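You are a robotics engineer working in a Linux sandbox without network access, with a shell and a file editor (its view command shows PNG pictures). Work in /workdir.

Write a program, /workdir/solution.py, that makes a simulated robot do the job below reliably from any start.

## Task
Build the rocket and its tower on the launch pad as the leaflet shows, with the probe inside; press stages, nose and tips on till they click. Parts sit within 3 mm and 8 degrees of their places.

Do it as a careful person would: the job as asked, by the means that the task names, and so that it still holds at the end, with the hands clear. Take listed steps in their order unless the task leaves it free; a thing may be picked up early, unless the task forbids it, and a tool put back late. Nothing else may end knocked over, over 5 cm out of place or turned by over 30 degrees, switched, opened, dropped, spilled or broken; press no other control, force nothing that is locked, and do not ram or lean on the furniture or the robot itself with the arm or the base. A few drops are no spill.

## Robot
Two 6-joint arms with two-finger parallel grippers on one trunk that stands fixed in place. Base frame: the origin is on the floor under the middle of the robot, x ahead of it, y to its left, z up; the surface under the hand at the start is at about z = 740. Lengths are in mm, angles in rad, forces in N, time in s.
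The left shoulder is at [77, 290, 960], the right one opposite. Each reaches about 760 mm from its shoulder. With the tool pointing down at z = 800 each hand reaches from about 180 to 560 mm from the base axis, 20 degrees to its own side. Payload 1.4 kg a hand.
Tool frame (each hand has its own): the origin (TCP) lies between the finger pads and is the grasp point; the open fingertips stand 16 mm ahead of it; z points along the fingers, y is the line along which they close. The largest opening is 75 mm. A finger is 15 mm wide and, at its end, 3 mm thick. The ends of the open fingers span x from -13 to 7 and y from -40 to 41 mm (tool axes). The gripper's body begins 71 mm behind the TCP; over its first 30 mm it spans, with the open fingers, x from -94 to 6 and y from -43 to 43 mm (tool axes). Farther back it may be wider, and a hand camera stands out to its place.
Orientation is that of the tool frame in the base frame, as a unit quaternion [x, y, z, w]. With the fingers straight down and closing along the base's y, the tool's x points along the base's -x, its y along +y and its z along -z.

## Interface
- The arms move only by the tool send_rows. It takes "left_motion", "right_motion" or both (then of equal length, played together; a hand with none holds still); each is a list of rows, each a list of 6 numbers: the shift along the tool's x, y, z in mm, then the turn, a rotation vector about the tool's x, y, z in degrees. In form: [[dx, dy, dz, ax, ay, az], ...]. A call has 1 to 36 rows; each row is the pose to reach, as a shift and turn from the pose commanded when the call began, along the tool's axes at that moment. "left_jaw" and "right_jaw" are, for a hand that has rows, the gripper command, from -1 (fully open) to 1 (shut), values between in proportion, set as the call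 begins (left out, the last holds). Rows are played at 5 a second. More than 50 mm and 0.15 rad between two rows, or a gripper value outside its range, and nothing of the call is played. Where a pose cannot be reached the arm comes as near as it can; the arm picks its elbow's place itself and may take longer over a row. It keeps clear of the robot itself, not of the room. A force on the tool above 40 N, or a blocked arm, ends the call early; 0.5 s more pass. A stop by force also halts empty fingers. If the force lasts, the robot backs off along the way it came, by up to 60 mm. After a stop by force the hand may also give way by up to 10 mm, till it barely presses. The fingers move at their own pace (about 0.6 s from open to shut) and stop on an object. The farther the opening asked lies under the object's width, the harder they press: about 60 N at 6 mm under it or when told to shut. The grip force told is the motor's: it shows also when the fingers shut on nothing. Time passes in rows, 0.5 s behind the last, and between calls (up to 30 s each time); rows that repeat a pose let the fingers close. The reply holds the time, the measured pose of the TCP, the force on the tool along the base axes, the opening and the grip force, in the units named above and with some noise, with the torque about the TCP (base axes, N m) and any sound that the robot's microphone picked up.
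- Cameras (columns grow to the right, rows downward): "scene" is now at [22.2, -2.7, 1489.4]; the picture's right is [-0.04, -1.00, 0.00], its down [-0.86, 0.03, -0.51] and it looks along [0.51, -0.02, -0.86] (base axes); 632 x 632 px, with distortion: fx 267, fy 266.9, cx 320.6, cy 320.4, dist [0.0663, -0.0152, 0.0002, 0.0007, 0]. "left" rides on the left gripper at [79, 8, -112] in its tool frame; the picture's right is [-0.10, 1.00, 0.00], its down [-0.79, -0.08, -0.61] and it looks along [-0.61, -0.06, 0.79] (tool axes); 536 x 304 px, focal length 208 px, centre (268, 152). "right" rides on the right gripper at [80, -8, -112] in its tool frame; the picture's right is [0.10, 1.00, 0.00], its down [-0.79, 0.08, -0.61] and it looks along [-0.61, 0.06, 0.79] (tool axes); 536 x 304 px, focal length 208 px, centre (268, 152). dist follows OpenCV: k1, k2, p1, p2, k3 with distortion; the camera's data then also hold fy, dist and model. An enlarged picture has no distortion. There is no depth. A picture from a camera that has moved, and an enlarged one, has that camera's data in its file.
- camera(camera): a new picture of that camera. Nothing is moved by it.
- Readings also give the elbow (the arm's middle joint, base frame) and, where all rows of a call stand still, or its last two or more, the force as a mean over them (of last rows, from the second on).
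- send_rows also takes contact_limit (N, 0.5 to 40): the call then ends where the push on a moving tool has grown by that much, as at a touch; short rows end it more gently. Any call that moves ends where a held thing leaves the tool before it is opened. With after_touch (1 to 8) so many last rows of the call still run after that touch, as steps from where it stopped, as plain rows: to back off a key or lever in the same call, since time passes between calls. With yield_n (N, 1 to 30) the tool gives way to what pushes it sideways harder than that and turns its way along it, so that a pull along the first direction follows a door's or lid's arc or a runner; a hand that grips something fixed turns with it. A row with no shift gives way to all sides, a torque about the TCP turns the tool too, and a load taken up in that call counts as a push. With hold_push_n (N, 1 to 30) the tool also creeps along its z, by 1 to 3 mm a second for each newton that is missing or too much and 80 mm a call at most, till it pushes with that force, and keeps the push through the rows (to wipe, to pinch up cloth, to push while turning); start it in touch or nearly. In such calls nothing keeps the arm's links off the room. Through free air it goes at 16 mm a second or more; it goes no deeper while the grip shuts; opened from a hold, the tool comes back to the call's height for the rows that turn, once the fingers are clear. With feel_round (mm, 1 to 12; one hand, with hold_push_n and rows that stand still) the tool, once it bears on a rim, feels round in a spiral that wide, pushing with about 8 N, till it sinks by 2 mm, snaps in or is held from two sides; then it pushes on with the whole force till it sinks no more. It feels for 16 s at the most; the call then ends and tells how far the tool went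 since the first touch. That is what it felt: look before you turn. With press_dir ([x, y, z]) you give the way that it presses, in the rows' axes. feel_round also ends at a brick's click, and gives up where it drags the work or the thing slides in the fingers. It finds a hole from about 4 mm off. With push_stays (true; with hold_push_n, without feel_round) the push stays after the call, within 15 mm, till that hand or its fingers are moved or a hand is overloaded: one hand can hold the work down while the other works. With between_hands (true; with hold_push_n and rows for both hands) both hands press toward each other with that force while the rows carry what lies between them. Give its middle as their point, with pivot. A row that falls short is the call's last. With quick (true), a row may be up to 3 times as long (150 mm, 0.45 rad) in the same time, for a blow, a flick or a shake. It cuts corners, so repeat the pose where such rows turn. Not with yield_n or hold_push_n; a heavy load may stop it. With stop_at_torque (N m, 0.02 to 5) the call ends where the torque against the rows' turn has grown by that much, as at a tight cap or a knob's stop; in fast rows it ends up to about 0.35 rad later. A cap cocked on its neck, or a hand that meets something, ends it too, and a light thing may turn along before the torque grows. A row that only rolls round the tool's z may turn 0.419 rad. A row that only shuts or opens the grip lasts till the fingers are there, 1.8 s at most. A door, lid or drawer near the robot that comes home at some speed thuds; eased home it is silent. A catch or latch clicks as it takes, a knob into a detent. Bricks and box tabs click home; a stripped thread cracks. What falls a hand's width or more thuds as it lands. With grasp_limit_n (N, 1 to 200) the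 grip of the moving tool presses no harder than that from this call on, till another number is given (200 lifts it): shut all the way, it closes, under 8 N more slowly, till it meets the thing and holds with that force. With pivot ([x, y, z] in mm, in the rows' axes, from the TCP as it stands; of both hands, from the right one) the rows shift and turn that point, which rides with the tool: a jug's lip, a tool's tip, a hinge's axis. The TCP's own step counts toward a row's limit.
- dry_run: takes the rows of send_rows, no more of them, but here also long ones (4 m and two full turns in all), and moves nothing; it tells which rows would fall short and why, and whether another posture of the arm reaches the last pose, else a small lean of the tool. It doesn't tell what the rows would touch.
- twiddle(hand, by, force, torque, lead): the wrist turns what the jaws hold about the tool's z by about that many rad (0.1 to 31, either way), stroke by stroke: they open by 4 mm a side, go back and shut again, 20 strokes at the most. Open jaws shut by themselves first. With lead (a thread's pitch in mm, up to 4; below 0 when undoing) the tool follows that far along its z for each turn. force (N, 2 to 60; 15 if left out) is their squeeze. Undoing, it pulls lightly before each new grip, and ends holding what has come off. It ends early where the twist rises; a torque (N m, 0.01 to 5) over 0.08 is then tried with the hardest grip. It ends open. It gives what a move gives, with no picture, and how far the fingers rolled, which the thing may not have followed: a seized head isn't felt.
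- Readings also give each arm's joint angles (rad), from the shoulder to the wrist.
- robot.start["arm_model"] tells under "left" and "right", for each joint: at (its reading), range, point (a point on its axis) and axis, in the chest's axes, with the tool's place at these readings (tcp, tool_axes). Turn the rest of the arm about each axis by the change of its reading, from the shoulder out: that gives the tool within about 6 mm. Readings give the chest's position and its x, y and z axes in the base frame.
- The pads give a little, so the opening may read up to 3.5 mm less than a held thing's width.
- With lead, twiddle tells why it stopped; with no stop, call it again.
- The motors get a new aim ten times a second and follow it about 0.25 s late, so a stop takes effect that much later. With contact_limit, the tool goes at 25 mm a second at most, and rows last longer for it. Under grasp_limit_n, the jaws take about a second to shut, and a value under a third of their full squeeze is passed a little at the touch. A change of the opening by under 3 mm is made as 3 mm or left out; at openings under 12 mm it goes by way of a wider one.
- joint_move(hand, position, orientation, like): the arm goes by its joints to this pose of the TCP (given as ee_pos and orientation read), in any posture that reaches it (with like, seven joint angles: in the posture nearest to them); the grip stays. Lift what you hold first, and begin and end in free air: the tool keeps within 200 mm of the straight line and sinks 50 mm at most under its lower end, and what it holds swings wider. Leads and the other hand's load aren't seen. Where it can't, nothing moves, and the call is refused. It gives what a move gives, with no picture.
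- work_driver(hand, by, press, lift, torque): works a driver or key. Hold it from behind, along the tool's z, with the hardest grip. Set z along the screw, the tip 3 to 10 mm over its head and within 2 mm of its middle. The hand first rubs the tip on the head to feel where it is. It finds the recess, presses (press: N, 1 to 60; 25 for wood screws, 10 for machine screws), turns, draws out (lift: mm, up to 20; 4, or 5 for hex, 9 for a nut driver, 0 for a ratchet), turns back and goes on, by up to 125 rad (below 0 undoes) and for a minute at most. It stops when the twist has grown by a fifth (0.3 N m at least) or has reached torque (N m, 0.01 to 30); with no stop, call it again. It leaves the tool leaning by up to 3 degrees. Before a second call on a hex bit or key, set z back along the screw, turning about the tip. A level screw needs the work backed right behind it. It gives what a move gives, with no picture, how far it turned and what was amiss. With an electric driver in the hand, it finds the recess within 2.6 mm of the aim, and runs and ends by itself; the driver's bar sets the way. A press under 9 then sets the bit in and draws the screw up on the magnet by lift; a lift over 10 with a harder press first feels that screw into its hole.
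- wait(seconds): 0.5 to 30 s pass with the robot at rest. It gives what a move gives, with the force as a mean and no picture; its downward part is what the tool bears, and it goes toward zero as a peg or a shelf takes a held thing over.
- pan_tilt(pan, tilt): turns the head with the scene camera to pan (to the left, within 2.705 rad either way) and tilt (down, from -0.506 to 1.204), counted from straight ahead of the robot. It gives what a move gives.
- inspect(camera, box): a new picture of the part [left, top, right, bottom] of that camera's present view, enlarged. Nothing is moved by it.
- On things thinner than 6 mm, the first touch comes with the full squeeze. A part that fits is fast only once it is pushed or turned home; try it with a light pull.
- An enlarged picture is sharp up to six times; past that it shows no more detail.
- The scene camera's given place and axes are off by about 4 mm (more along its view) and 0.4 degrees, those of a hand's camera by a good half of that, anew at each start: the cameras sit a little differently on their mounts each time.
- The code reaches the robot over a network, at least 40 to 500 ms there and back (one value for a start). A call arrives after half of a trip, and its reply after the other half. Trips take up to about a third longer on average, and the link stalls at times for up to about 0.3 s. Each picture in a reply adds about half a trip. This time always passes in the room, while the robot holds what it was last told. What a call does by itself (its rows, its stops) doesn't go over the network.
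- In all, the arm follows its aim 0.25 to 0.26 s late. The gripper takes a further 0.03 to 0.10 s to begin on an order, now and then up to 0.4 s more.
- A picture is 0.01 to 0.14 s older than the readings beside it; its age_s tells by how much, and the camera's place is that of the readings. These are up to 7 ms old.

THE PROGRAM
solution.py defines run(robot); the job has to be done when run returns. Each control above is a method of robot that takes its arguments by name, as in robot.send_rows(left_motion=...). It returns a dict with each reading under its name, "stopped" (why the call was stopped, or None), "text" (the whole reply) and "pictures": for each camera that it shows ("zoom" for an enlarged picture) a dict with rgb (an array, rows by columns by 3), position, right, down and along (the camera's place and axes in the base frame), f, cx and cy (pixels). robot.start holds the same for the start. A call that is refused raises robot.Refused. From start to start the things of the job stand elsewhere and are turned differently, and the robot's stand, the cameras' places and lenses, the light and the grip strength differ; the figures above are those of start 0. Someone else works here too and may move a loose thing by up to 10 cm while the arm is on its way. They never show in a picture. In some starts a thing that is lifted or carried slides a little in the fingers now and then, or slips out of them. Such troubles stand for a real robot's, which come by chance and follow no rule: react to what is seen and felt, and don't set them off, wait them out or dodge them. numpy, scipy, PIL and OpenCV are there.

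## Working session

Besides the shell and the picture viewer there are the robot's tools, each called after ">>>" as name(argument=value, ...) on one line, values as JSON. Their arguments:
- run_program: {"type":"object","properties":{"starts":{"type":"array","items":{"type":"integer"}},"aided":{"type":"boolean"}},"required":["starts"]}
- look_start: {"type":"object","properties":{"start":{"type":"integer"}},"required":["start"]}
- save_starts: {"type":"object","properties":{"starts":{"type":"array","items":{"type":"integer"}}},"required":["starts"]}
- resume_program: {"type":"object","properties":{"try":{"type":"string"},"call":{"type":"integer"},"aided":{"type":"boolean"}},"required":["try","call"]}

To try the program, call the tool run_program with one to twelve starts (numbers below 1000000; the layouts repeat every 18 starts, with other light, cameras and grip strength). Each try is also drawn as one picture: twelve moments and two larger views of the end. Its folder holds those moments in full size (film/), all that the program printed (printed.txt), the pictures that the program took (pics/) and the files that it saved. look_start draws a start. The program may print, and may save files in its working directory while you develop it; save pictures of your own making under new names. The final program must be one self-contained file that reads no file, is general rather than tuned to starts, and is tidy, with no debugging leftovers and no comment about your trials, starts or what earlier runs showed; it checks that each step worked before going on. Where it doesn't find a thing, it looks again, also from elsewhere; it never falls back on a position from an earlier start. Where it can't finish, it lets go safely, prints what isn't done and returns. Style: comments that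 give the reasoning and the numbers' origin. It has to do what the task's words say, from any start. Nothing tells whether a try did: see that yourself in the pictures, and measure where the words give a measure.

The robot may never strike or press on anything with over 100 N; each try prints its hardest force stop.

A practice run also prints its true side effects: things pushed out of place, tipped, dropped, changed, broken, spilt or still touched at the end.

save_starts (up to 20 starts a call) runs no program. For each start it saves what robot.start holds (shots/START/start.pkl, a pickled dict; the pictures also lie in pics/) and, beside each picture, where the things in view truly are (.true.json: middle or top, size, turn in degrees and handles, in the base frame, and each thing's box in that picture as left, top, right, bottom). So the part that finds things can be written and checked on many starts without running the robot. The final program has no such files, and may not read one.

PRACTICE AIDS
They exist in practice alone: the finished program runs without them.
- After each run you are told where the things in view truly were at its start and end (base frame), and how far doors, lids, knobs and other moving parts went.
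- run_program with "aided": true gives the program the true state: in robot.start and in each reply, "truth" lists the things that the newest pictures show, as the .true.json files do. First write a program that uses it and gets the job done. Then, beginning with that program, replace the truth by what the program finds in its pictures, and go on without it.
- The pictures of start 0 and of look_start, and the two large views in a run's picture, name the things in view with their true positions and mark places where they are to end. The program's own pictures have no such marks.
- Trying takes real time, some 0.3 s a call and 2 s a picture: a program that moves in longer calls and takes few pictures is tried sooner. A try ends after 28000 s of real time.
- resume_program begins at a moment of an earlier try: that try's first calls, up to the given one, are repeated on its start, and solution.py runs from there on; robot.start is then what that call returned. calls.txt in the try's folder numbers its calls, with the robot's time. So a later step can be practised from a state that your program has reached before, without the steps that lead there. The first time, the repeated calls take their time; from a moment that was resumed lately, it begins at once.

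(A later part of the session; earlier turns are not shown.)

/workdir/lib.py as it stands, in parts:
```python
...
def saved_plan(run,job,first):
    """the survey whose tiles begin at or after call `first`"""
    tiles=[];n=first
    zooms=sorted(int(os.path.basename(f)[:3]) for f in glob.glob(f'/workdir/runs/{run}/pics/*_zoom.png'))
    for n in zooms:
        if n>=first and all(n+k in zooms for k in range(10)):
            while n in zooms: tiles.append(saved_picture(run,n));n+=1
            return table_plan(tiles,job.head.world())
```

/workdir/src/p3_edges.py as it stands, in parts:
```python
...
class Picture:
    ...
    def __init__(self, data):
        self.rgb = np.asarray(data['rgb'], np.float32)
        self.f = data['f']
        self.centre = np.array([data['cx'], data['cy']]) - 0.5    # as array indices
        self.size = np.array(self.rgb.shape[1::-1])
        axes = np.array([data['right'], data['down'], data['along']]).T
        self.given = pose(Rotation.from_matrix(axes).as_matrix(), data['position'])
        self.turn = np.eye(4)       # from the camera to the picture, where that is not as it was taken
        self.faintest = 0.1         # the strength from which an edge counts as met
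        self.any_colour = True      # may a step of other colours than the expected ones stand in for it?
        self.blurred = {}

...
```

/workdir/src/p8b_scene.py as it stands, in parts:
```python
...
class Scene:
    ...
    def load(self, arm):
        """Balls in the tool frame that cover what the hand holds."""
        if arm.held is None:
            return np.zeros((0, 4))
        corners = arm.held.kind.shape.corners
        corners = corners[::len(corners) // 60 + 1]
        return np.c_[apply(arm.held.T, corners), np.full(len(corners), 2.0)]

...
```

>>> run_program(starts=[124,125,126,127,128,129,130,131,132,133,134,135], aided=false)

```text
start 124: the program ran to its end; ended at 1415 s after 804 calls; force stops 0; side effects: none; picture: runs/060_start124/film.png
truly, at the start (base frame, mm): rocket tail middle [423.0, 320.0, 774.0], turned 115.0 degrees; rocket fin middle [322.0, 28.0, 766.0], turned -14.0 degrees; rocket fin middle [313.0, -7.0, 766.0], turned -14.0 degrees; rocket fin middle [304.0, -42.0, 766.0], turned -14.0 degrees; rocket fin middle [296.0, -77.0, 766.0], turned -14.0 degrees; space probe middle [306.0, 111.0, 755.0], turned 129.0 degrees; side booster middle [569.0, -371.0, 777.0], turned 16.0 degrees; side booster middle [287.0, -263.0, 777.0], turned 7.0 degrees; side booster middle [613.0, -298.0, 777.0], turned -109.0 degrees; side booster middle [356.0, -304.0, 777.0], turned 163.0 degrees; launch tower middle [521.0, 151.0, 817.0], turned -72.0 degrees; tower arm middle [465.0, -301.0, 746.0], turned 63.0 degrees; lower tank middle [576.0, 260.0, 767.0], turned 26.0 degrees; tapered collar middle [606.0, 63.0, 755.0], turned 109.0 degrees; upper tank middle [433.0, 112.0, 759.0], turned -3.0 degrees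; nose cone middle [395.0, 237.0, 758.0], turned 82.0 degrees
truly, at the end (base frame, mm): rocket tail middle [460.0, -69.0, 787.0], turned 0.0 degrees; rocket fin middle [497.0, -69.0, 791.0], turned 0.0 degrees; rocket fin middle [460.0, -33.0, 791.0], turned 90.0 degrees; rocket fin middle [461.0, -105.0, 791.0], turned -90.0 degrees; rocket fin middle [424.0, -69.0, 791.0], turned 180.0 degrees; side booster middle [494.0, -36.0, 790.0], turned 26.0 degrees; side booster middle [427.0, -102.0, 790.0], turned -45.0 degrees; side booster middle [427.0, -36.0, 790.0], turned -141.0 degrees; side booster middle [494.0, -102.0, 790.0], turned -169.0 degrees; launch tower middle [460.0, 21.0, 830.0], turned -180.0 degrees; tower arm middle [460.0, -7.0, 898.0], turned -90.0 degrees; lower tank middle [460.0, -69.0, 839.0], turned -56.0 degrees; tapered collar middle [460.0, -69.0, 873.0], turned 33.0 degrees; upper tank middle [460.0, -69.0, 899.0], turned -49.0 degrees; nose cone middle [460.0, -69.0, 939.0], turned 170.0 degrees; booster tip middle [427.0, -36.0, 833.0], turned -106.0 degrees
Setback: the booster is not between the fingers
The rocket and its tower are built.

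start 125: the program ran to its end; ended at 1638 s after 881 calls; force stops 0; side effects: none; picture: runs/060_start125/film.png
truly, at the start (base frame, mm): rocket tail middle [491.0, 234.0, 774.0], turned -70.0 degrees; rocket fin middle [417.0, 113.0, 766.0], turned 2.0 degrees; rocket fin middle [419.0, 77.0, 766.0], turned 2.0 degrees; rocket fin middle [420.0, 41.0, 766.0], turned 2.0 degrees; rocket fin middle [421.0, 5.0, 766.0], turned 2.0 degrees; space probe middle [609.0, 323.0, 755.0], turned -19.0 degrees; side booster middle [361.0, 233.0, 777.0], turned -9.0 degrees; side booster middle [646.0, -273.0, 777.0], turned -26.0 degrees; side booster middle [379.0, -79.0, 777.0], turned -31.0 degrees; side booster middle [732.0, -44.0, 777.0], turned 90.0 degrees; launch tower middle [580.0, 207.0, 817.0], turned -114.0 degrees; tower arm middle [551.0, -124.0, 746.0], turned 155.0 degrees; lower tank middle [482.0, 458.0, 767.0], turned 15.0 degrees; tapered collar middle [351.0, 435.0, 755.0], turned -102.0 degrees; upper tank middle [399.0, 323.0, 759.0], turned -117.0 degrees; nose cone middle [687.0, 202.0, 758.0], turned 16.0 degrees
truly, at the end (base frame, mm): rocket tail middle [561.0, 31.0, 787.0], turned -90.0 degrees; rocket fin middle [560.0, 67.0, 791.0], turned 90.0 degrees; rocket fin middle [561.0, -5.0, 791.0], turned -90.0 degrees; rocket fin middle [524.0, 31.0, 791.0], turned -180.0 degrees; side booster middle [594.0, -2.0, 790.0], turned -109.0 degrees; side booster middle [527.0, 64.0, 790.0], turned -47.0 degrees; side booster middle [594.0, 64.0, 790.0], turned 38.0 degrees; side booster middle [527.0, -2.0, 790.0], turned 101.0 degrees; launch tower middle [560.0, 121.0, 830.0], turned -90.0 degrees; tower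 arm middle [560.0, 93.0, 898.0], turned -90.0 degrees; lower tank middle [561.0, 31.0, 840.0], turned 2.0 degrees; tapered collar middle [561.0, 31.0, 874.0], turned -86.0 degrees; upper tank middle [561.0, 31.0, 899.0], turned 128.0 degrees; nose cone middle [561.0, 31.0, 939.0], turned -80.0 degrees; booster tip middle [594.0, -2.0, 833.0], turned -48.0 degrees; booster tip middle [594.0, 64.0, 833.0], turned -90.0 degrees
Setback: the nose is not between the fingers
Setback: the lower tank is not where it was
Setback: the tower has slipped out
Setback: the tower is not in the hand
The rocket and its tower are built.

start 126: the program ran to its end; ended at 1723 s after 900 calls; force stops 0; side effects: none; picture: runs/060_start126/film.png
truly, at the start (base frame, mm): rocket tail middle [321.0, 264.0, 774.0], turned -50.0 degrees; rocket fin middle [381.0, 17.0, 766.0], turned -15.0 degrees; rocket fin middle [372.0, -18.0, 766.0], turned -15.0 degrees; rocket fin middle [363.0, -53.0, 766.0], turned -15.0 degrees; rocket fin middle [354.0, -88.0, 766.0], turned -15.0 degrees; space probe middle [571.0, 192.0, 755.0], turned 36.0 degrees; side booster middle [638.0, -51.0, 777.0], turned 109.0 degrees; side booster middle [394.0, -323.0, 777.0], turned -126.0 degrees; side booster middle [360.0, -242.0, 777.0], turned 161.0 degrees; side booster middle [346.0, -148.0, 777.0], turned -145.0 degrees; launch tower middle [558.0, 149.0, 817.0], turned -85.0 degrees; tower arm middle [683.0, 4.0, 746.0], turned 11.0 degrees; lower tank middle [483.0, 416.0, 767.0], turned 57.0 degrees; tapered collar middle [440.0, 100.0, 755.0], turned -103.0 degrees; upper tank middle [342.0, 87.0, 759.0], turned -152.0 degrees; nose cone middle [682.0, 130.0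, 758.0], turned -60.0 degrees
truly, at the end (base frame, mm): rocket tail middle [511.0, -69.0, 787.0], turned 180.0 degrees; rocket fin middle [474.0, -68.0, 791.0], turned 180.0 degrees; rocket fin middle [510.0, -33.0, 791.0], turned 90.0 degrees; rocket fin middle [547.0, -70.0, 791.0], turned 0.0 degrees; rocket fin middle [510.0, -105.0, 791.0], turned -90.0 degrees; side booster middle [544.0, -36.0, 790.0], turned 126.0 degrees; side booster middle [544.0, -102.0, 790.0], turned 132.0 degrees; side booster middle [477.0, -102.0, 790.0], turned 120.0 degrees; side booster middle [477.0, -35.0, 790.0], turned -124.0 degrees; launch tower middle [510.0, 21.0, 830.0], turned -90.0 degrees; tower arm middle [510.0, -6.0, 898.0], turned -90.0 degrees; lower tank middle [511.0, -69.0, 840.0], turned -35.0 degrees; tapered collar middle [511.0, -69.0, 874.0], turned -71.0 degrees; upper tank middle [511.0, -69.0, 899.0], turned 180.0 degrees; nose cone middle [511.0, -69.0, 939.0], turned 173.0 degrees; booster tip middle [477.0, -35.0, 833.0], turned 165.0 degrees
Setback: the tower arm is not where it was
Setback: the tail has slipped out
Setback: the tail is not in the hand
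Setback: the nose is not between the fingers
The rocket and its tower are built.

start 127: the program ran to its end; ended at 2527 s after 1182 calls; force stops 0; side effects: none; picture: runs/060_start127/film.png
truly, at the start (base frame, mm): rocket tail middle [572.0, 213.0, 774.0], turned 104.0 degrees; rocket fin middle [257.0, -30.0, 766.0], turned 3.0 degrees; rocket fin middle [259.0, -66.0, 766.0], turned 3.0 degrees; rocket fin middle [261.0, -102.0, 766.0], turned 3.0 degrees; rocket fin middle [262.0, -138.0, 766.0], turned 3.0 degrees; space probe middle [321.0, 286.0, 755.0], turned 7.0 degrees; side booster middle [591.0, 21.0, 777.0], turned 64.0 degrees; side booster middle [365.0, -322.0, 777.0], turned -29.0 degrees; side booster middle [465.0, -183.0, 777.0], turned 54.0 degrees; side booster middle [349.0, -235.0, 777.0], turned 104.0 degrees; launch tower middle [389.0, 141.0, 817.0], turned -123.0 degrees; tower arm middle [500.0, -271.0, 746.0], turned -80.0 degrees; lower tank middle [323.0, 206.0, 767.0], turned -141.0 degrees; tapered collar middle [483.0, 237.0, 755.0], turned 127.0 degrees; upper tank middle [367.0, 403.0, 759.0], turned -17.0 degrees; nose cone middle [579.0, -71.0, 758.0], turned -125.0 degrees
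truly, at the end (base frame, mm): rocket tail middle [460.0, -69.0, 787.0], turned 90.0 degrees; rocket fin middle [424.0, -69.0, 791.0], turned 180.0 degrees; rocket fin middle [460.0, -105.0, 791.0], turned -90.0 degrees; rocket fin middle [460.0, -33.0, 791.0], turned 90.0 degrees; rocket fin middle [496.0, -69.0, 791.0], turned 0.0 degrees; side booster middle [427.0, -36.0, 790.0], turned 54.0 degrees; side booster middle [494.0, -102.0, 790.0], turned -141.0 degrees; side booster middle [494.0, -36.0, 790.0], turned 73.0 degrees; side booster middle [427.0, -102.0, 790.0], turned 60.0 degrees; launch tower middle [460.0, 21.0, 830.0], turned 180.0 degrees; tower arm middle [460.0, -6.0, 898.0], turned -90.0 degrees; lower tank middle [460.0, -69.0, 840.0], turned 155.0 degrees; tapered collar middle [460.0, -69.0, 874.0], turned 39.0 degrees; upper tank middle [460.0, -69.0, 899.0], turned -27.0 degrees; nose cone middle [460.0, -69.0, 939.0], turned 23.0 degrees; booster tip middle [494.0, -36.0, 833.0], turned -116.0 degrees
Setback: the fin is not where it was
Setback: the fin is not where it was
Setback: the fin has been pushed aside
Setback: the fin has slipped out
Setback: the fin is not in the hand
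Setback: no way is found to fit the fin
Setback: the nose does not show in the hand
Setback: the nose has slipped out
Setback: the nose is not in the hand
Setback: the tower arm has slid in the fingers
The rocket and its tower are built.

start 128: the program ran to its end; ended at 1476 s after 777 calls; force stops 0; side effects: none; picture: runs/060_start128/film.png
truly, at the start (base frame, mm): rocket tail middle [414.0, 274.0, 774.0], turned -117.0 degrees; rocket fin middle [388.0, 50.0, 766.0], turned 5.0 degrees; rocket fin middle [391.0, 14.0, 766.0], turned 5.0 degrees; rocket fin middle [395.0, -22.0, 766.0], turned 5.0 degrees; rocket fin middle [398.0, -58.0, 766.0], turned 5.0 degrees; space probe middle [571.0, 379.0, 755.0], turned -130.0 degrees; side booster middle [442.0, 187.0, 777.0], turned -172.0 degrees; side booster middle [478.0, -358.0, 777.0], turned -128.0 degrees; side booster middle [629.0, -155.0, 777.0], turned 139.0 degrees; side booster middle [439.0, -185.0, 777.0], turned 38.0 degrees; launch tower middle [604.0, 164.0, 817.0], turned -110.0 degrees; tower arm middle [514.0, -181.0, 746.0], turned -143.0 degrees; lower tank middle [579.0, 248.0, 767.0], turned 119.0 degrees; tapered collar middle [372.0, 355.0, 755.0], turned 100.0 degrees; upper tank middle [373.0, 174.0, 759.0], turned 162.0 degrees; nose cone middle [629.0, 362.0, 758.0], turned -114.0 degrees
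truly, at the end (base frame, mm): rocket tail middle [560.0, -19.0, 787.0], turned -90.0 degrees; rocket fin middle [560.0, 17.0, 791.0], turned 90.0 degrees; rocket fin middle [524.0, -19.0, 791.0], turned -180.0 degrees; rocket fin middle [560.0, -55.0, 791.0], turned -90.0 degrees; side booster middle [527.0, 14.0, 790.0], turned 169.0 degrees; side booster middle [594.0, 14.0, 790.0], turned -80.0 degrees; side booster middle [527.0, -52.0, 790.0], turned 158.0 degrees; side booster middle [594.0, -52.0, 790.0], turned 47.0 degrees; launch tower middle [560.0, 71.0, 830.0], turned -90.0 degrees; tower arm middle [560.0, 44.0, 898.0], turned -90.0 degrees; lower tank middle [560.0, -19.0, 840.0], turned 168.0 degrees; tapered collar middle [560.0, -19.0, 874.0], turned 139.0 degrees; upper tank middle [560.0, -19.0, 899.0], turned 112.0 degrees; nose cone middle [560.0, -19.0, 939.0], turned -166.0 degrees; booster tip middle [594.0, 14.0, 833.0], turned 111.0 degrees; booster tip middle [594.0, -52.0, 833.0], turned -110.0 degrees
The rocket and its tower are built.

start 129: the program ran to its end; ended at 1501 s after 739 calls; force stops 0; side effects: none; picture: runs/060_start129/film.png
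truly, at the start (base frame, mm): rocket tail middle [393.0, 367.0, 774.0], turned 170.0 degrees; rocket fin middle [359.0, -21.0, 766.0], turned 9.0 degrees; rocket fin middle [365.0, -56.0, 766.0], turned 9.0 degrees; rocket fin middle [370.0, -92.0, 766.0], turned 9.0 degrees; rocket fin middle [376.0, -128.0, 766.0], turned 9.0 degrees; space probe middle [414.0, 128.0, 755.0], turned 142.0 degrees; side booster middle [428.0, -266.0, 777.0], turned 51.0 degrees; side booster middle [621.0, -9.0, 777.0], turned -119.0 degrees; side booster middle [357.0, -265.0, 777.0], turned 15.0 degrees; side booster middle [394.0, -332.0, 777.0], turned 106.0 degrees; launch tower middle [606.0, 119.0, 817.0], turned -114.0 degrees; tower arm middle [543.0, -222.0, 746.0], turned -34.0 degrees; lower tank middle [576.0, 392.0, 767.0], turned -126.0 degrees; tapered collar middle [320.0, 121.0, 755.0], turned -90.0 degrees; upper tank middle [627.0, 179.0, 759.0], turned 27.0 degrees; nose cone middle [507.0, 156.0, 758.0], turned -142.0 degrees
truly, at the end (base frame, mm): rocket tail middle [510.0, -69.0, 787.0], turned -180.0 degrees; rocket fin middle [546.0, -69.0, 791.0], turned 0.0 degrees; rocket fin middle [510.0, -33.0, 791.0], turned 90.0 degrees; rocket fin middle [510.0, -106.0, 791.0], turned -90.0 degrees; rocket fin middle [474.0, -69.0, 791.0], turned -180.0 degrees; side booster middle [544.0, -36.0, 790.0], turned 155.0 degrees; side booster middle [477.0, -102.0, 790.0], turned -69.0 degrees; side booster middle [477.0, -36.0, 790.0], turned 53.0 degrees; side booster middle [544.0, -102.0, 790.0], turned 4.0 degrees; launch tower middle [510.0, 21.0, 830.0], turned 179.0 degrees; tower arm middle [510.0, -7.0, 898.0], turned -91.0 degrees; lower tank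 middle [510.0, -69.0, 840.0], turned -135.0 degrees; tapered collar middle [510.0, -69.0, 874.0], turned -119.0 degrees; upper tank middle [510.0, -69.0, 899.0], turned 87.0 degrees; nose cone middle [510.0, -69.0, 939.0], turned -150.0 degrees; booster tip middle [477.0, -102.0, 833.0], turned -26.0 degrees
The rocket and its tower are built.

start 130: the program ran to its end; ended at 1157 s after 728 calls; force stops 0; side effects: none; picture: runs/060_start130/film.png
truly, at the start (base frame, mm): rocket tail middle [303.0, 76.0, 774.0], turned 105.0 degrees; rocket fin middle [211.0, -80.0, 766.0], turned 8.0 degrees; rocket fin middle [217.0, -116.0, 766.0], turned 8.0 degrees; rocket fin middle [222.0, -152.0, 766.0], turned 8.0 degrees; rocket fin middle [227.0, -187.0, 766.0], turned 8.0 degrees; space probe middle [497.0, 254.0, 755.0], turned 124.0 degrees; side booster middle [301.0, -201.0, 777.0], turned 129.0 degrees; side booster middle [476.0, -265.0, 777.0], turned 67.0 degrees; side booster middle [403.0, -586.0, 777.0], turned -76.0 degrees; side booster middle [242.0, -372.0, 777.0], turned 133.0 degrees; launch tower middle [482.0, 74.0, 817.0], turned -118.0 degrees; tower arm middle [401.0, -269.0, 746.0], turned 139.0 degrees; lower tank middle [378.0, 112.0, 767.0], turned 15.0 degrees; tapered collar middle [301.0, 284.0, 755.0], turned 54.0 degrees; upper tank middle [290.0, 157.0, 759.0], turned 176.0 degrees; nose cone middle [295.0, -11.0, 758.0], turned -58.0 degrees
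truly, at the end (base frame, mm): rocket tail middle [410.0, -119.0, 787.0], turned 90.0 degrees; rocket fin middle [410.0, -155.0, 791.0], turned -90.0 degrees; rocket fin middle [446.0, -119.0, 791.0], turned 0.0 degrees; rocket fin middle [410.0, -83.0, 791.0], turned 90.0 degrees; rocket fin middle [374.0, -119.0, 791.0], turned 180.0 degrees; side booster middle [377.0, -86.0, 790.0], turned 7.0 degrees; side booster middle [444.0, -152.0, 790.0], turned 24.0 degrees; side booster middle [443.0, -86.0, 790.0], turned -1.0 degrees; side booster middle [377.0, -152.0, 790.0], turned -69.0 degrees; launch tower middle [410.0, -29.0, 830.0], turned -180.0 degrees; tower arm middle [410.0, -57.0, 898.0], turned -90.0 degrees; lower tank middle [410.0, -119.0, 840.0], turned 49.0 degrees; tapered collar middle [410.0, -119.0, 874.0], turned 62.0 degrees; upper tank middle [410.0, -119.0, 899.0], turned 176.0 degrees; nose cone middle [410.0, -119.0, 939.0], turned 65.0 degrees; booster tip middle [443.0, -86.0, 833.0], turned 5.0 degrees
The rocket and its tower are built.

start 131: the program ran to its end; ended at 1475 s after 763 calls; force stops 0; side effects: none; picture: runs/060_start131/film.png
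truly, at the start (base frame, mm): rocket tail middle [683.0, -109.0, 774.0], turned 178.0 degrees; rocket fin middle [381.0, -34.0, 766.0], turned 0.0 degrees; rocket fin middle [381.0, -70.0, 766.0], turned 0.0 degrees; rocket fin middle [381.0, -106.0, 766.0], turned 0.0 degrees; rocket fin middle [381.0, -142.0, 766.0], turned 0.0 degrees; space probe middle [452.0, 137.0, 755.0], turned -102.0 degrees; side booster middle [430.0, -370.0, 777.0], turned -134.0 degrees; side booster middle [411.0, -434.0, 777.0], turned 132.0 degrees; side booster middle [647.0, -247.0, 777.0], turned -112.0 degrees; launch tower middle [631.0, 95.0, 817.0], turned -73.0 degrees; tower arm middle [495.0, -320.0, 746.0], turned -7.0 degrees; lower tank middle [568.0, 262.0, 767.0], turned 72.0 degrees; tapered collar middle [555.0, 60.0, 755.0], turned 1.0 degrees; upper tank middle [458.0, 57.0, 759.0], turned 10.0 degrees; nose cone middle [398.0, 223.0, 758.0], turned -156.0 degrees; booster tip middle [409.0, -253.0, 754.0], turned -68.0 degrees
truly, at the end (base frame, mm): rocket tail middle [560.0, -119.0, 787.0], turned -180.0 degrees; rocket fin middle [561.0, -83.0, 791.0], turned 90.0 degrees; rocket fin middle [524.0, -119.0, 791.0], turned -180.0 degrees; rocket fin middle [560.0, -155.0, 791.0], turned -90.0 degrees; side booster middle [594.0, -86.0, 790.0], turned -60.0 degrees; side booster middle [594.0, -152.0, 790.0], turned 139.0 degrees; side booster middle [528.0, -152.0, 790.0], turned 38.0 degrees; side booster middle [527.0, -86.0, 790.0], turned -154.0 degrees; launch tower middle [561.0, -29.0, 830.0], turned -90.0 degrees; tower arm middle [561.0, -56.0, 898.0], turned -90.0 degrees; lower tank middle [560.0, -119.0, 840.0], turned 52.0 degrees; tapered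 collar middle [560.0, -119.0, 874.0], turned 21.0 degrees; upper tank middle [560.0, -119.0, 899.0], turned -30.0 degrees; nose cone middle [560.0, -119.0, 939.0], turned 142.0 degrees; booster tip middle [594.0, -152.0, 833.0], turned -7.0 degrees; booster tip middle [527.0, -86.0, 833.0], turned 106.0 degrees
The rocket and its tower are built.

start 132: the program ran to its end; ended at 1627 s after 862 calls; force stops 0; side effects: none; picture: runs/060_start132/film.png
truly, at the start (base frame, mm): rocket tail middle [433.0, 404.0, 774.0], turned 124.0 degrees; rocket fin middle [347.0, 230.0, 766.0], turned -3.0 degrees; rocket fin middle [345.0, 195.0, 766.0], turned -3.0 degrees; rocket fin middle [343.0, 159.0, 766.0], turned -3.0 degrees; rocket fin middle [341.0, 123.0, 766.0], turned -3.0 degrees; space probe middle [547.0, 204.0, 755.0], turned 62.0 degrees; side booster middle [505.0, -444.0, 777.0], turned 55.0 degrees; side booster middle [357.0, 28.0, 777.0], turned 1.0 degrees; side booster middle [343.0, -53.0, 777.0], turned 28.0 degrees; side booster middle [418.0, -283.0, 777.0], turned -77.0 degrees; launch tower middle [665.0, 154.0, 817.0], turned -54.0 degrees; tower arm middle [536.0, -160.0, 746.0], turned -71.0 degrees; lower tank middle [648.0, 223.0, 767.0], turned 23.0 degrees; tapered collar middle [320.0, 344.0, 755.0], turned 86.0 degrees; upper tank middle [439.0, 212.0, 759.0], turned 89.0 degrees; nose cone middle [668.0, -1.0, 758.0], turned -21.0 degrees
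truly, at the end (base frame, mm): rocket tail middle [510.0, 31.0, 787.0], turned 90.0 degrees; rocket fin middle [474.0, 31.0, 791.0], turned 180.0 degrees; rocket fin middle [510.0, -6.0, 791.0], turned -90.0 degrees; rocket fin middle [510.0, 67.0, 791.0], turned 90.0 degrees; rocket fin middle [546.0, 31.0, 791.0], turned 0.0 degrees; side booster middle [477.0, 64.0, 790.0], turned 64.0 degrees; side booster middle [544.0, -2.0, 790.0], turned 13.0 degrees; side booster middle [544.0, 64.0, 790.0], turned 120.0 degrees; side booster middle [477.0, -2.0, 790.0], turned 14.0 degrees; launch tower middle [510.0, 121.0, 830.0], turned 0.0 degrees; tower arm middle [510.0, 94.0, 898.0], turned -90.0 degrees; lower tank middle [510.0, 31.0, 840.0], turned -19.0 degrees; tapered collar middle [510.0, 31.0, 874.0], turned -53.0 degrees; upper tank middle [510.0, 31.0, 899.0], turned 88.0 degrees; nose cone middle [510.0, 31.0, 939.0], turned -72.0 degrees; booster tip middle [544.0, 64.0, 833.0], turned -103.0 degrees
Setback: the tip is not where it was
The rocket and its tower are built.

start 133: the program ran to its end; ended at 1497 s after 806 calls; force stops 0; side effects: none; picture: runs/060_start133/film.png
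truly, at the start (base frame, mm): rocket tail middle [307.0, 127.0, 774.0], turned -125.0 degrees; rocket fin middle [214.0, 12.0, 766.0], turned 34.0 degrees; rocket fin middle [234.0, -18.0, 766.0], turned 34.0 degrees; rocket fin middle [254.0, -48.0, 766.0], turned 34.0 degrees; rocket fin middle [273.0, -78.0, 766.0], turned 34.0 degrees; space probe middle [534.0, 118.0, 755.0], turned 82.0 degrees; side booster middle [363.0, -201.0, 777.0], turned -5.0 degrees; side booster middle [453.0, -246.0, 777.0], turned 166.0 degrees; side booster middle [206.0, -229.0, 777.0], turned 85.0 degrees; side booster middle [524.0, -148.0, 777.0], turned 32.0 degrees; launch tower middle [484.0, 162.0, 817.0], turned -116.0 degrees; tower arm middle [525.0, -350.0, 746.0], turned -115.0 degrees; lower tank middle [401.0, 115.0, 767.0], turned 74.0 degrees; tapered collar middle [520.0, 283.0, 755.0], turned -177.0 degrees; upper tank middle [261.0, 321.0, 759.0], turned 170.0 degrees; nose cone middle [535.0, -54.0, 758.0], turned 98.0 degrees
truly, at the end (base frame, mm): rocket tail middle [410.0, -69.0, 787.0], turned -180.0 degrees; rocket fin middle [374.0, -69.0, 791.0], turned -180.0 degrees; rocket fin middle [410.0, -105.0, 791.0], turned -90.0 degrees; rocket fin middle [411.0, -33.0, 791.0], turned 90.0 degrees; side booster middle [377.0, -36.0, 790.0], turned 13.0 degrees; side booster middle [443.0, -103.0, 790.0], turned 124.0 degrees; side booster middle [377.0, -103.0, 790.0], turned -113.0 degrees; side booster middle [444.0, -36.0, 790.0], turned 89.0 degrees; launch tower middle [410.0, 21.0, 830.0], turned -180.0 degrees; tower arm middle [411.0, -6.0, 898.0], turned -90.0 degrees; lower tank middle [410.0, -69.0, 839.0], turned 127.0 degrees; tapered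 collar middle [410.0, -69.0, 874.0], turned 177.0 degrees; upper tank middle [410.0, -69.0, 899.0], turned 34.0 degrees; nose cone middle [410.0, -69.0, 939.0], turned 93.0 degrees; booster tip middle [444.0, -36.0, 833.0], turned 100.0 degrees; booster tip middle [377.0, -103.0, 833.0], turned -176.0 degrees
Setback: the left arm was stopped on its way
Setback: the tip is not where it was
The rocket and its tower are built.

start 134: the program ran to its end; ended at 1323 s after 777 calls; force stops 0; side effects: none; picture: runs/060_start134/film.png
truly, at the start (base frame, mm): rocket tail middle [350.0, 298.0, 774.0], turned -97.0 degrees; rocket fin middle [301.0, 18.0, 766.0], turned 13.0 degrees; rocket fin middle [309.0, -17.0, 766.0], turned 13.0 degrees; rocket fin middle [317.0, -52.0, 766.0], turned 13.0 degrees; rocket fin middle [325.0, -87.0, 766.0], turned 13.0 degrees; space probe middle [252.0, 257.0, 755.0], turned -45.0 degrees; side booster middle [336.0, -185.0, 777.0], turned -150.0 degrees; side booster middle [401.0, -259.0, 777.0], turned -175.0 degrees; side booster middle [273.0, -299.0, 777.0], turned -62.0 degrees; side booster middle [392.0, -360.0, 777.0], turned -156.0 degrees; launch tower middle [473.0, 121.0, 817.0], turned -74.0 degrees; tower arm middle [503.0, -315.0, 746.0], turned 172.0 degrees; lower tank middle [447.0, 206.0, 767.0], turned -26.0 degrees; tapered collar middle [394.0, 417.0, 755.0], turned -51.0 degrees; upper tank middle [552.0, 228.0, 759.0], turned 160.0 degrees; nose cone middle [539.0, 125.0, 758.0], turned 131.0 degrees
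truly, at the end (base frame, mm): rocket tail middle [461.0, -69.0, 787.0], turned -90.0 degrees; rocket fin middle [424.0, -69.0, 791.0], turned 180.0 degrees; rocket fin middle [460.0, -106.0, 791.0], turned -90.0 degrees; rocket fin middle [460.0, -33.0, 791.0], turned 90.0 degrees; rocket fin middle [497.0, -70.0, 791.0], turned 0.0 degrees; side booster middle [427.0, -36.0, 790.0], turned -138.0 degrees; side booster middle [493.0, -36.0, 790.0], turned 178.0 degrees; side booster middle [427.0, -103.0, 790.0], turned -113.0 degrees; side booster middle [493.0, -102.0, 790.0], turned 102.0 degrees; launch tower middle [460.0, 20.0, 830.0], turned -179.0 degrees; tower arm middle [460.0, -8.0, 898.0], turned -89.0 degrees; lower tank middle [461.0, -69.0, 840.0], turned -32.0 degrees; tapered collar middle [461.0, -69.0, 874.0], turned -59.0 degrees; upper tank middle [461.0, -69.0, 899.0], turned 110.0 degrees; nose cone middle [461.0, -69.0, 939.0], turned -119.0 degrees; booster tip middle [493.0, -36.0, 833.0], turned 93.0 degrees
The rocket and its tower are built.

start 135: the program ran to its end; ended at 1922 s after 1022 calls; force stops 0; side effects: none; picture: runs/060_start135/film.png
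truly, at the start (base frame, mm): rocket tail middle [698.0, 159.0, 774.0], turned -31.0 degrees; rocket fin middle [381.0, 99.0, 766.0], turned 6.0 degrees; rocket fin middle [385.0, 64.0, 766.0], turned 6.0 degrees; rocket fin middle [389.0, 28.0, 766.0], turned 6.0 degrees; rocket fin middle [393.0, -8.0, 766.0], turned 6.0 degrees; space probe middle [455.0, 126.0, 755.0], turned 95.0 degrees; side booster middle [425.0, -164.0, 777.0], turned -119.0 degrees; side booster middle [429.0, -416.0, 777.0], turned 16.0 degrees; side booster middle [470.0, -320.0, 777.0], turned 97.0 degrees; side booster middle [521.0, -352.0, 777.0], turned 92.0 degrees; launch tower middle [564.0, 237.0, 817.0], turned -97.0 degrees; tower arm middle [525.0, -103.0, 746.0], turned 9.0 degrees; lower tank middle [666.0, 332.0, 767.0], turned -98.0 degrees; tapered collar middle [442.0, 388.0, 755.0], turned 33.0 degrees; upper tank middle [324.0, 170.0, 759.0], turned 5.0 degrees; nose cone middle [391.0, 250.0, 758.0], turned 163.0 degrees
truly, at the end (base frame, mm): rocket tail middle [560.0, 31.0, 787.0], turned -90.0 degrees; rocket fin middle [562.0, 67.0, 792.0], turned 85.0 degrees; rocket fin middle [524.0, 31.0, 791.0], turned 180.0 degrees; rocket fin middle [560.0, -5.0, 791.0], turned -90.0 degrees; side booster middle [594.0, -2.0, 790.0], turned -110.0 degrees; side booster middle [527.0, -2.0, 790.0], turned 68.0 degrees; side booster middle [527.0, 64.0, 790.0], turned 105.0 degrees; side booster middle [594.0, 64.0, 790.0], turned 151.0 degrees; launch tower middle [560.0, 121.0, 830.0], turned 179.0 degrees; tower arm middle [560.0, 93.0, 898.0], turned -91.0 degrees; lower tank middle [560.0, 31.0, 840.0], turned -96.0 degrees; tapered collar middle [560.0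, 31.0, 874.0], turned -13.0 degrees; upper tank middle [560.0, 31.0, 899.0], turned -41.0 degrees; nose cone middle [560.0, 31.0, 939.0], turned -167.0 degrees; booster tip middle [527.0, 64.0, 833.0], turned -72.0 degrees; booster tip middle [594.0, 64.0, 833.0], turned 44.0 degrees
Setback: the tip is not where it was
Setback: the tower arm is not where it was let go
Setback: the tower is not where it was
Setback: the tower has been pushed aside
The rocket and its tower are built.
```

```bash
cd /workdir && ls runs/060_start135 runs/060_start135/film && ls runs/060_start135/pics | wc -l && ls runs/060_start135/pics | tail -6 && tail -5 runs/060_start135/calls.txt | cut -c1-200 && cat runs/060_start135/printed.txt; cat m.py
```

```text
runs/060_start135:
calls.txt
film
film.png
pics
printed.txt
solution.py

runs/060_start135/film:
00_0s.png
01_73s.png
02_137s.png
03_199s.png
04_285s.png
05_462s.png
06_636s.png
07_977s.png
08_1143s.png
09_1341s.png
10_1660s.png
11_1922s.png
700
986_zoom.json
986_zoom.png
990_zoom.json
990_zoom.png
996_zoom.json
996_zoom.png
1018 1908.4 s send_rows
1019 1913.6 s send_rows
1020 1916.1 s send_rows
1021 1922.2 s send_rows
1022 1922.3 s inspect
Setback: the tip is not where it was
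Setback: the tower arm is not where it was let go
Setback: the tower is not where it was
Setback: the tower has been pushed aside
The rocket and its tower are built.
import sys,cv2,numpy as np
run=sys.argv[1];ims=[cv2.imread(f'runs/{run}/ov/{int(n):03d}.jpg') for n in sys.argv[2:]]
W=max(i.shape[1] for i in ims);H=max(i.shape[0] for i in ims)
ims=[cv2.copyMakeBorder(i,0,H-i.shape[0],0,W-i.shape[1],0) for i in ims]
if len(ims)%2: ims.append(0*ims[0])
out=np.vstack([np.hstack(ims[k:k+2]) for k in range(0,len(ims),2)])
s=min(1,1300/out.shape[1]);cv2.imwrite('tmp/m.png',cv2.resize(out,None,fx=s,fy=s,interpolation=cv2.INTER_AREA))
```

View /workdir/runs/060_start135/film.png

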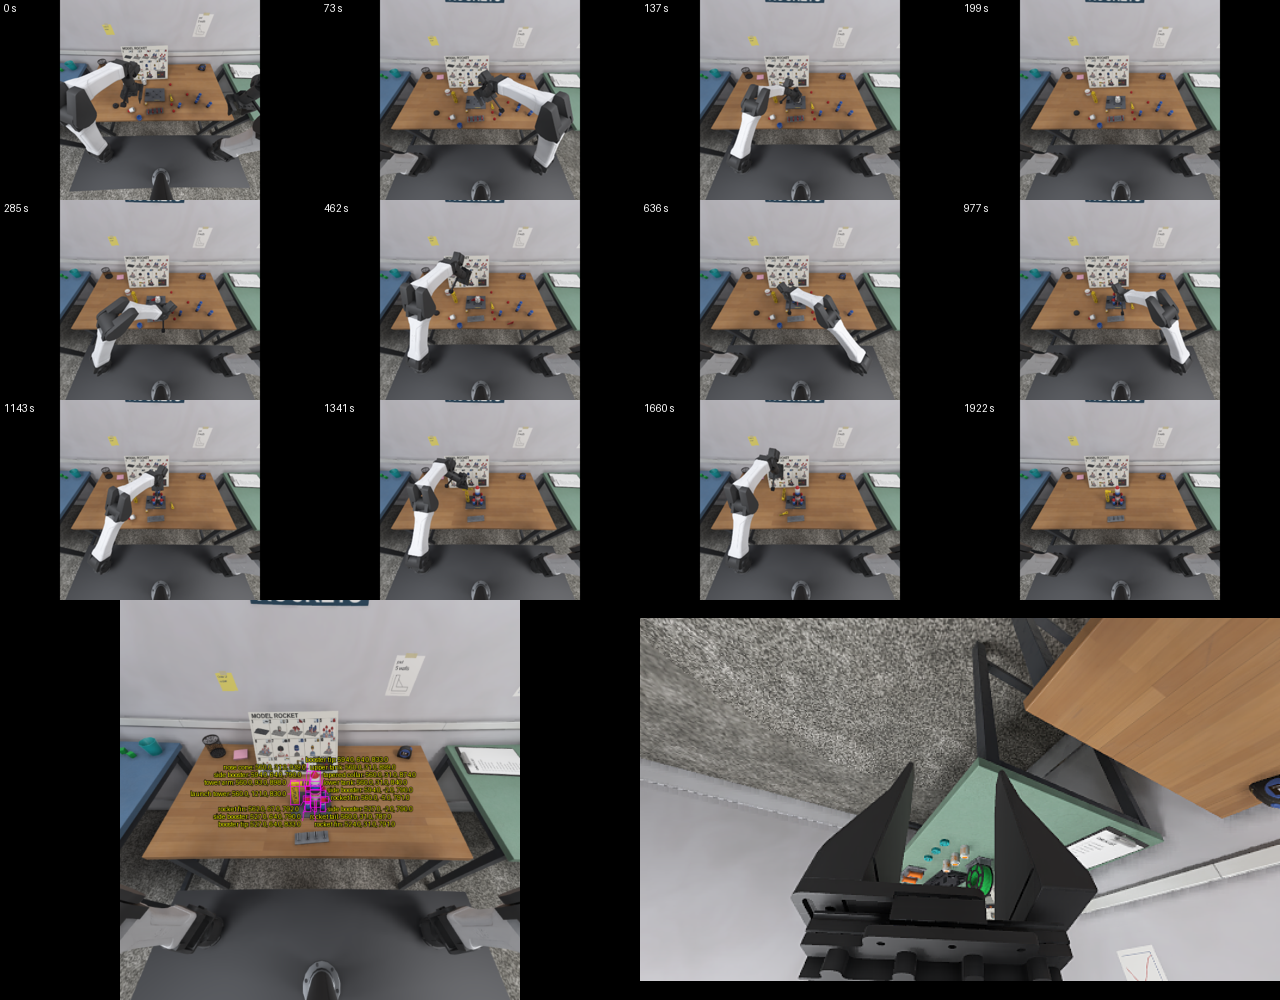

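```bash
cd /workdir && cat > tmp/ends.py <<'E'
import sys,glob,cv2,numpy as np,os,re
pre=sys.argv[1];ims=[]
for d in sorted(glob.glob(f'runs/{pre}_start*')):
    fs=sorted(glob.glob(d+'/pics/*_zoom.png'),key=lambda f:int(os.path.basename(f).split('_')[0]))
    im=cv2.imread(fs[-1]);h,w=im.shape[:2];im=im[h//12:-h//12,w//8:-w//8]
    im=cv2.resize(im,(400,444),interpolation=cv2.INTER_AREA);cv2.putText(im,d.split('start')[1],(4,20),0,.7,(0,255,255),2);ims.append(im)
while len(ims)%4: ims.append(0*ims[0])
cv2.imwrite('tmp/m.png',np.vstack([np.hstack(ims[k:k+4]) for k in range(0,len(ims),4)]))
E
python3 tmp/ends.py 060
```

```text
(no output)
```

View /workdir/tmp/m.png

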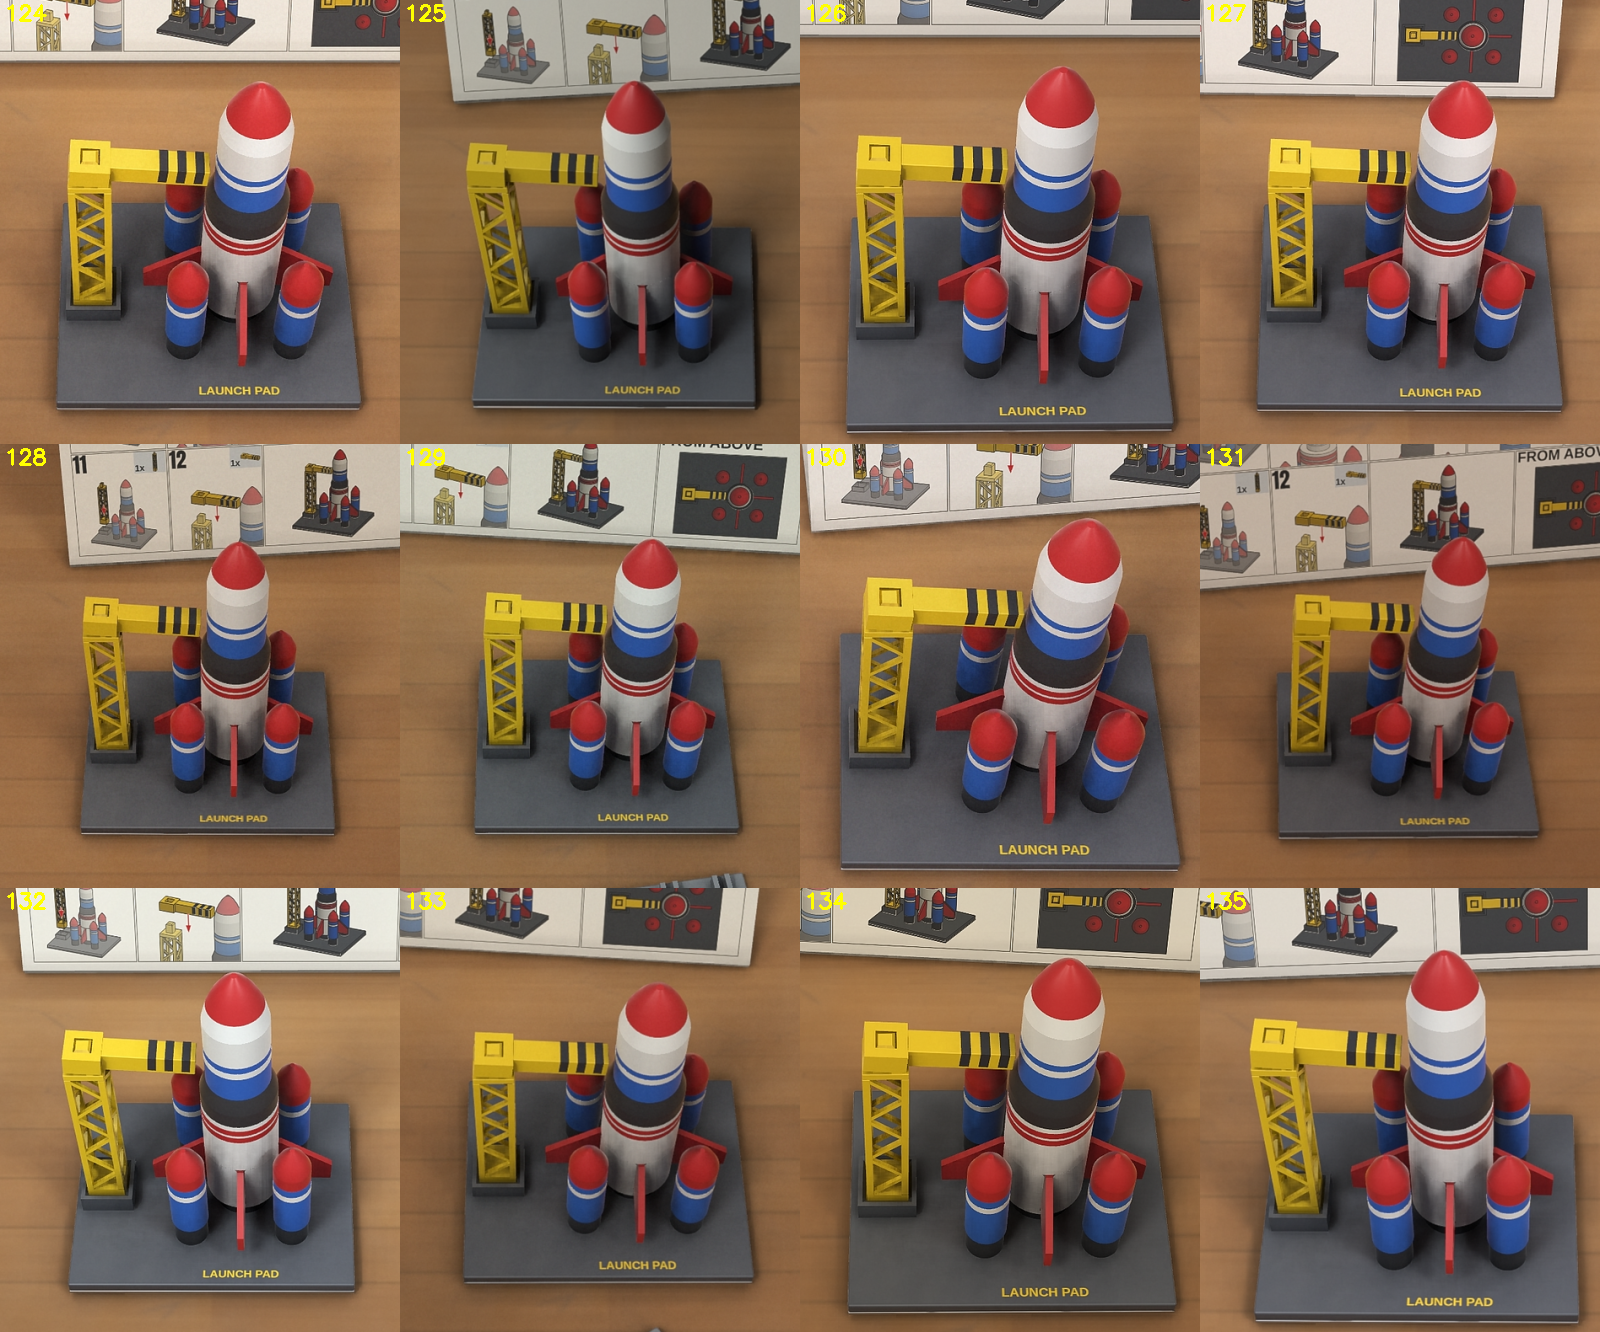

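```bash
cd /workdir && cat runs/060_start135/pics/996_zoom.json; cat > tmp/hid.py <<'E'
import sys,glob,cv2,numpy as np,os,json
pads={124:(460,-69),125:(561,31),126:(511,-69),127:(460,-69),128:(560,-19),129:(510,-69),130:(410,-119),131:(560,-119),132:(510,31),133:(410,-69),134:(461,-69),135:(560,31)}
what=sys.argv[1];ims=[]
for n,(x,y) in pads.items():
    d=f'runs/060_start{n}';best=None
    fs=sorted(glob.glob(d+'/pics/*_zoom.json'),key=lambda f:int(os.path.basename(f).split('_')[0]))
    for f in fs:
        j=json.load(open(f));p=np.array(j['position']);R=np.array([j['right'],j['down'],j['along']])
        if p[2]>1300: continue
        v=R@(np.array([x,y,930.] if what=='probe' else [x+38,y,791.])-p)
        if v[2]<=0 or np.linalg.norm(v)>260: continue
        im=cv2.imread(f[:-4]+'png');h,w=im.shape[:2]
        u=np.array([j['cx'],j['cy']])+j['f']*v[:2]/v[2]
        if np.linalg.norm(u-[w/2,h/2])/j['f']>.14: continue
        hsv=cv2.cvtColor(im[h//4:-h//4,w//3:-w//3],cv2.COLOR_BGR2HSV).astype(int)
        if what=='probe':
            gold=((hsv[...,0]>17)&(hsv[...,0]<30)&(hsv[...,1]>140)&(hsv[...,2]>50)).mean()
            if gold>.04 and j['f']>700: best=f
        else:
            red=(((hsv[...,0]<6)|(hsv[...,0]>172))&(hsv[...,1]>120)).mean()
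            k=int(os.path.basename(f).split('_')[0])
            if red>.05 and (best is None or k-last<6): best,last=f,k
    im=cv2.resize(cv2.imread(best[:-4]+'png'),(400,227),interpolation=cv2.INTER_AREA) if best else np.zeros((227,400,3),'u1')
    cv2.putText(im,f'{n} {os.path.basename(best or "-").split("_")[0]}',(4,20),0,.6,(0,255,255),2);ims.append(im)
cv2.imwrite(f'tmp/{what}.png',np.vstack([np.hstack(ims[k:k+4]) for k in range(0,len(ims),4)]))
E
python3 tmp/hid.py probe; python3 tmp/hid.py fin; python3 -c "
import cv2,numpy as np
cv2.imwrite('/workdir/tmp/m.png',np.vstack([cv2.imread('/workdir/tmp/probe.png'),cv2.imread('/workdir/tmp/fin.png')]))"
```

```text
{"position": [426.5, 130.2, 803.5], "right": [0.0381, 0.9964, 0.0752], "down": [-0.4104, -0.053, 0.9103], "along": [0.9111, -0.0655, 0.4069], "f": 286.2, "cx": 295.5, "cy": 208.9, "age_s": 0.094}
```

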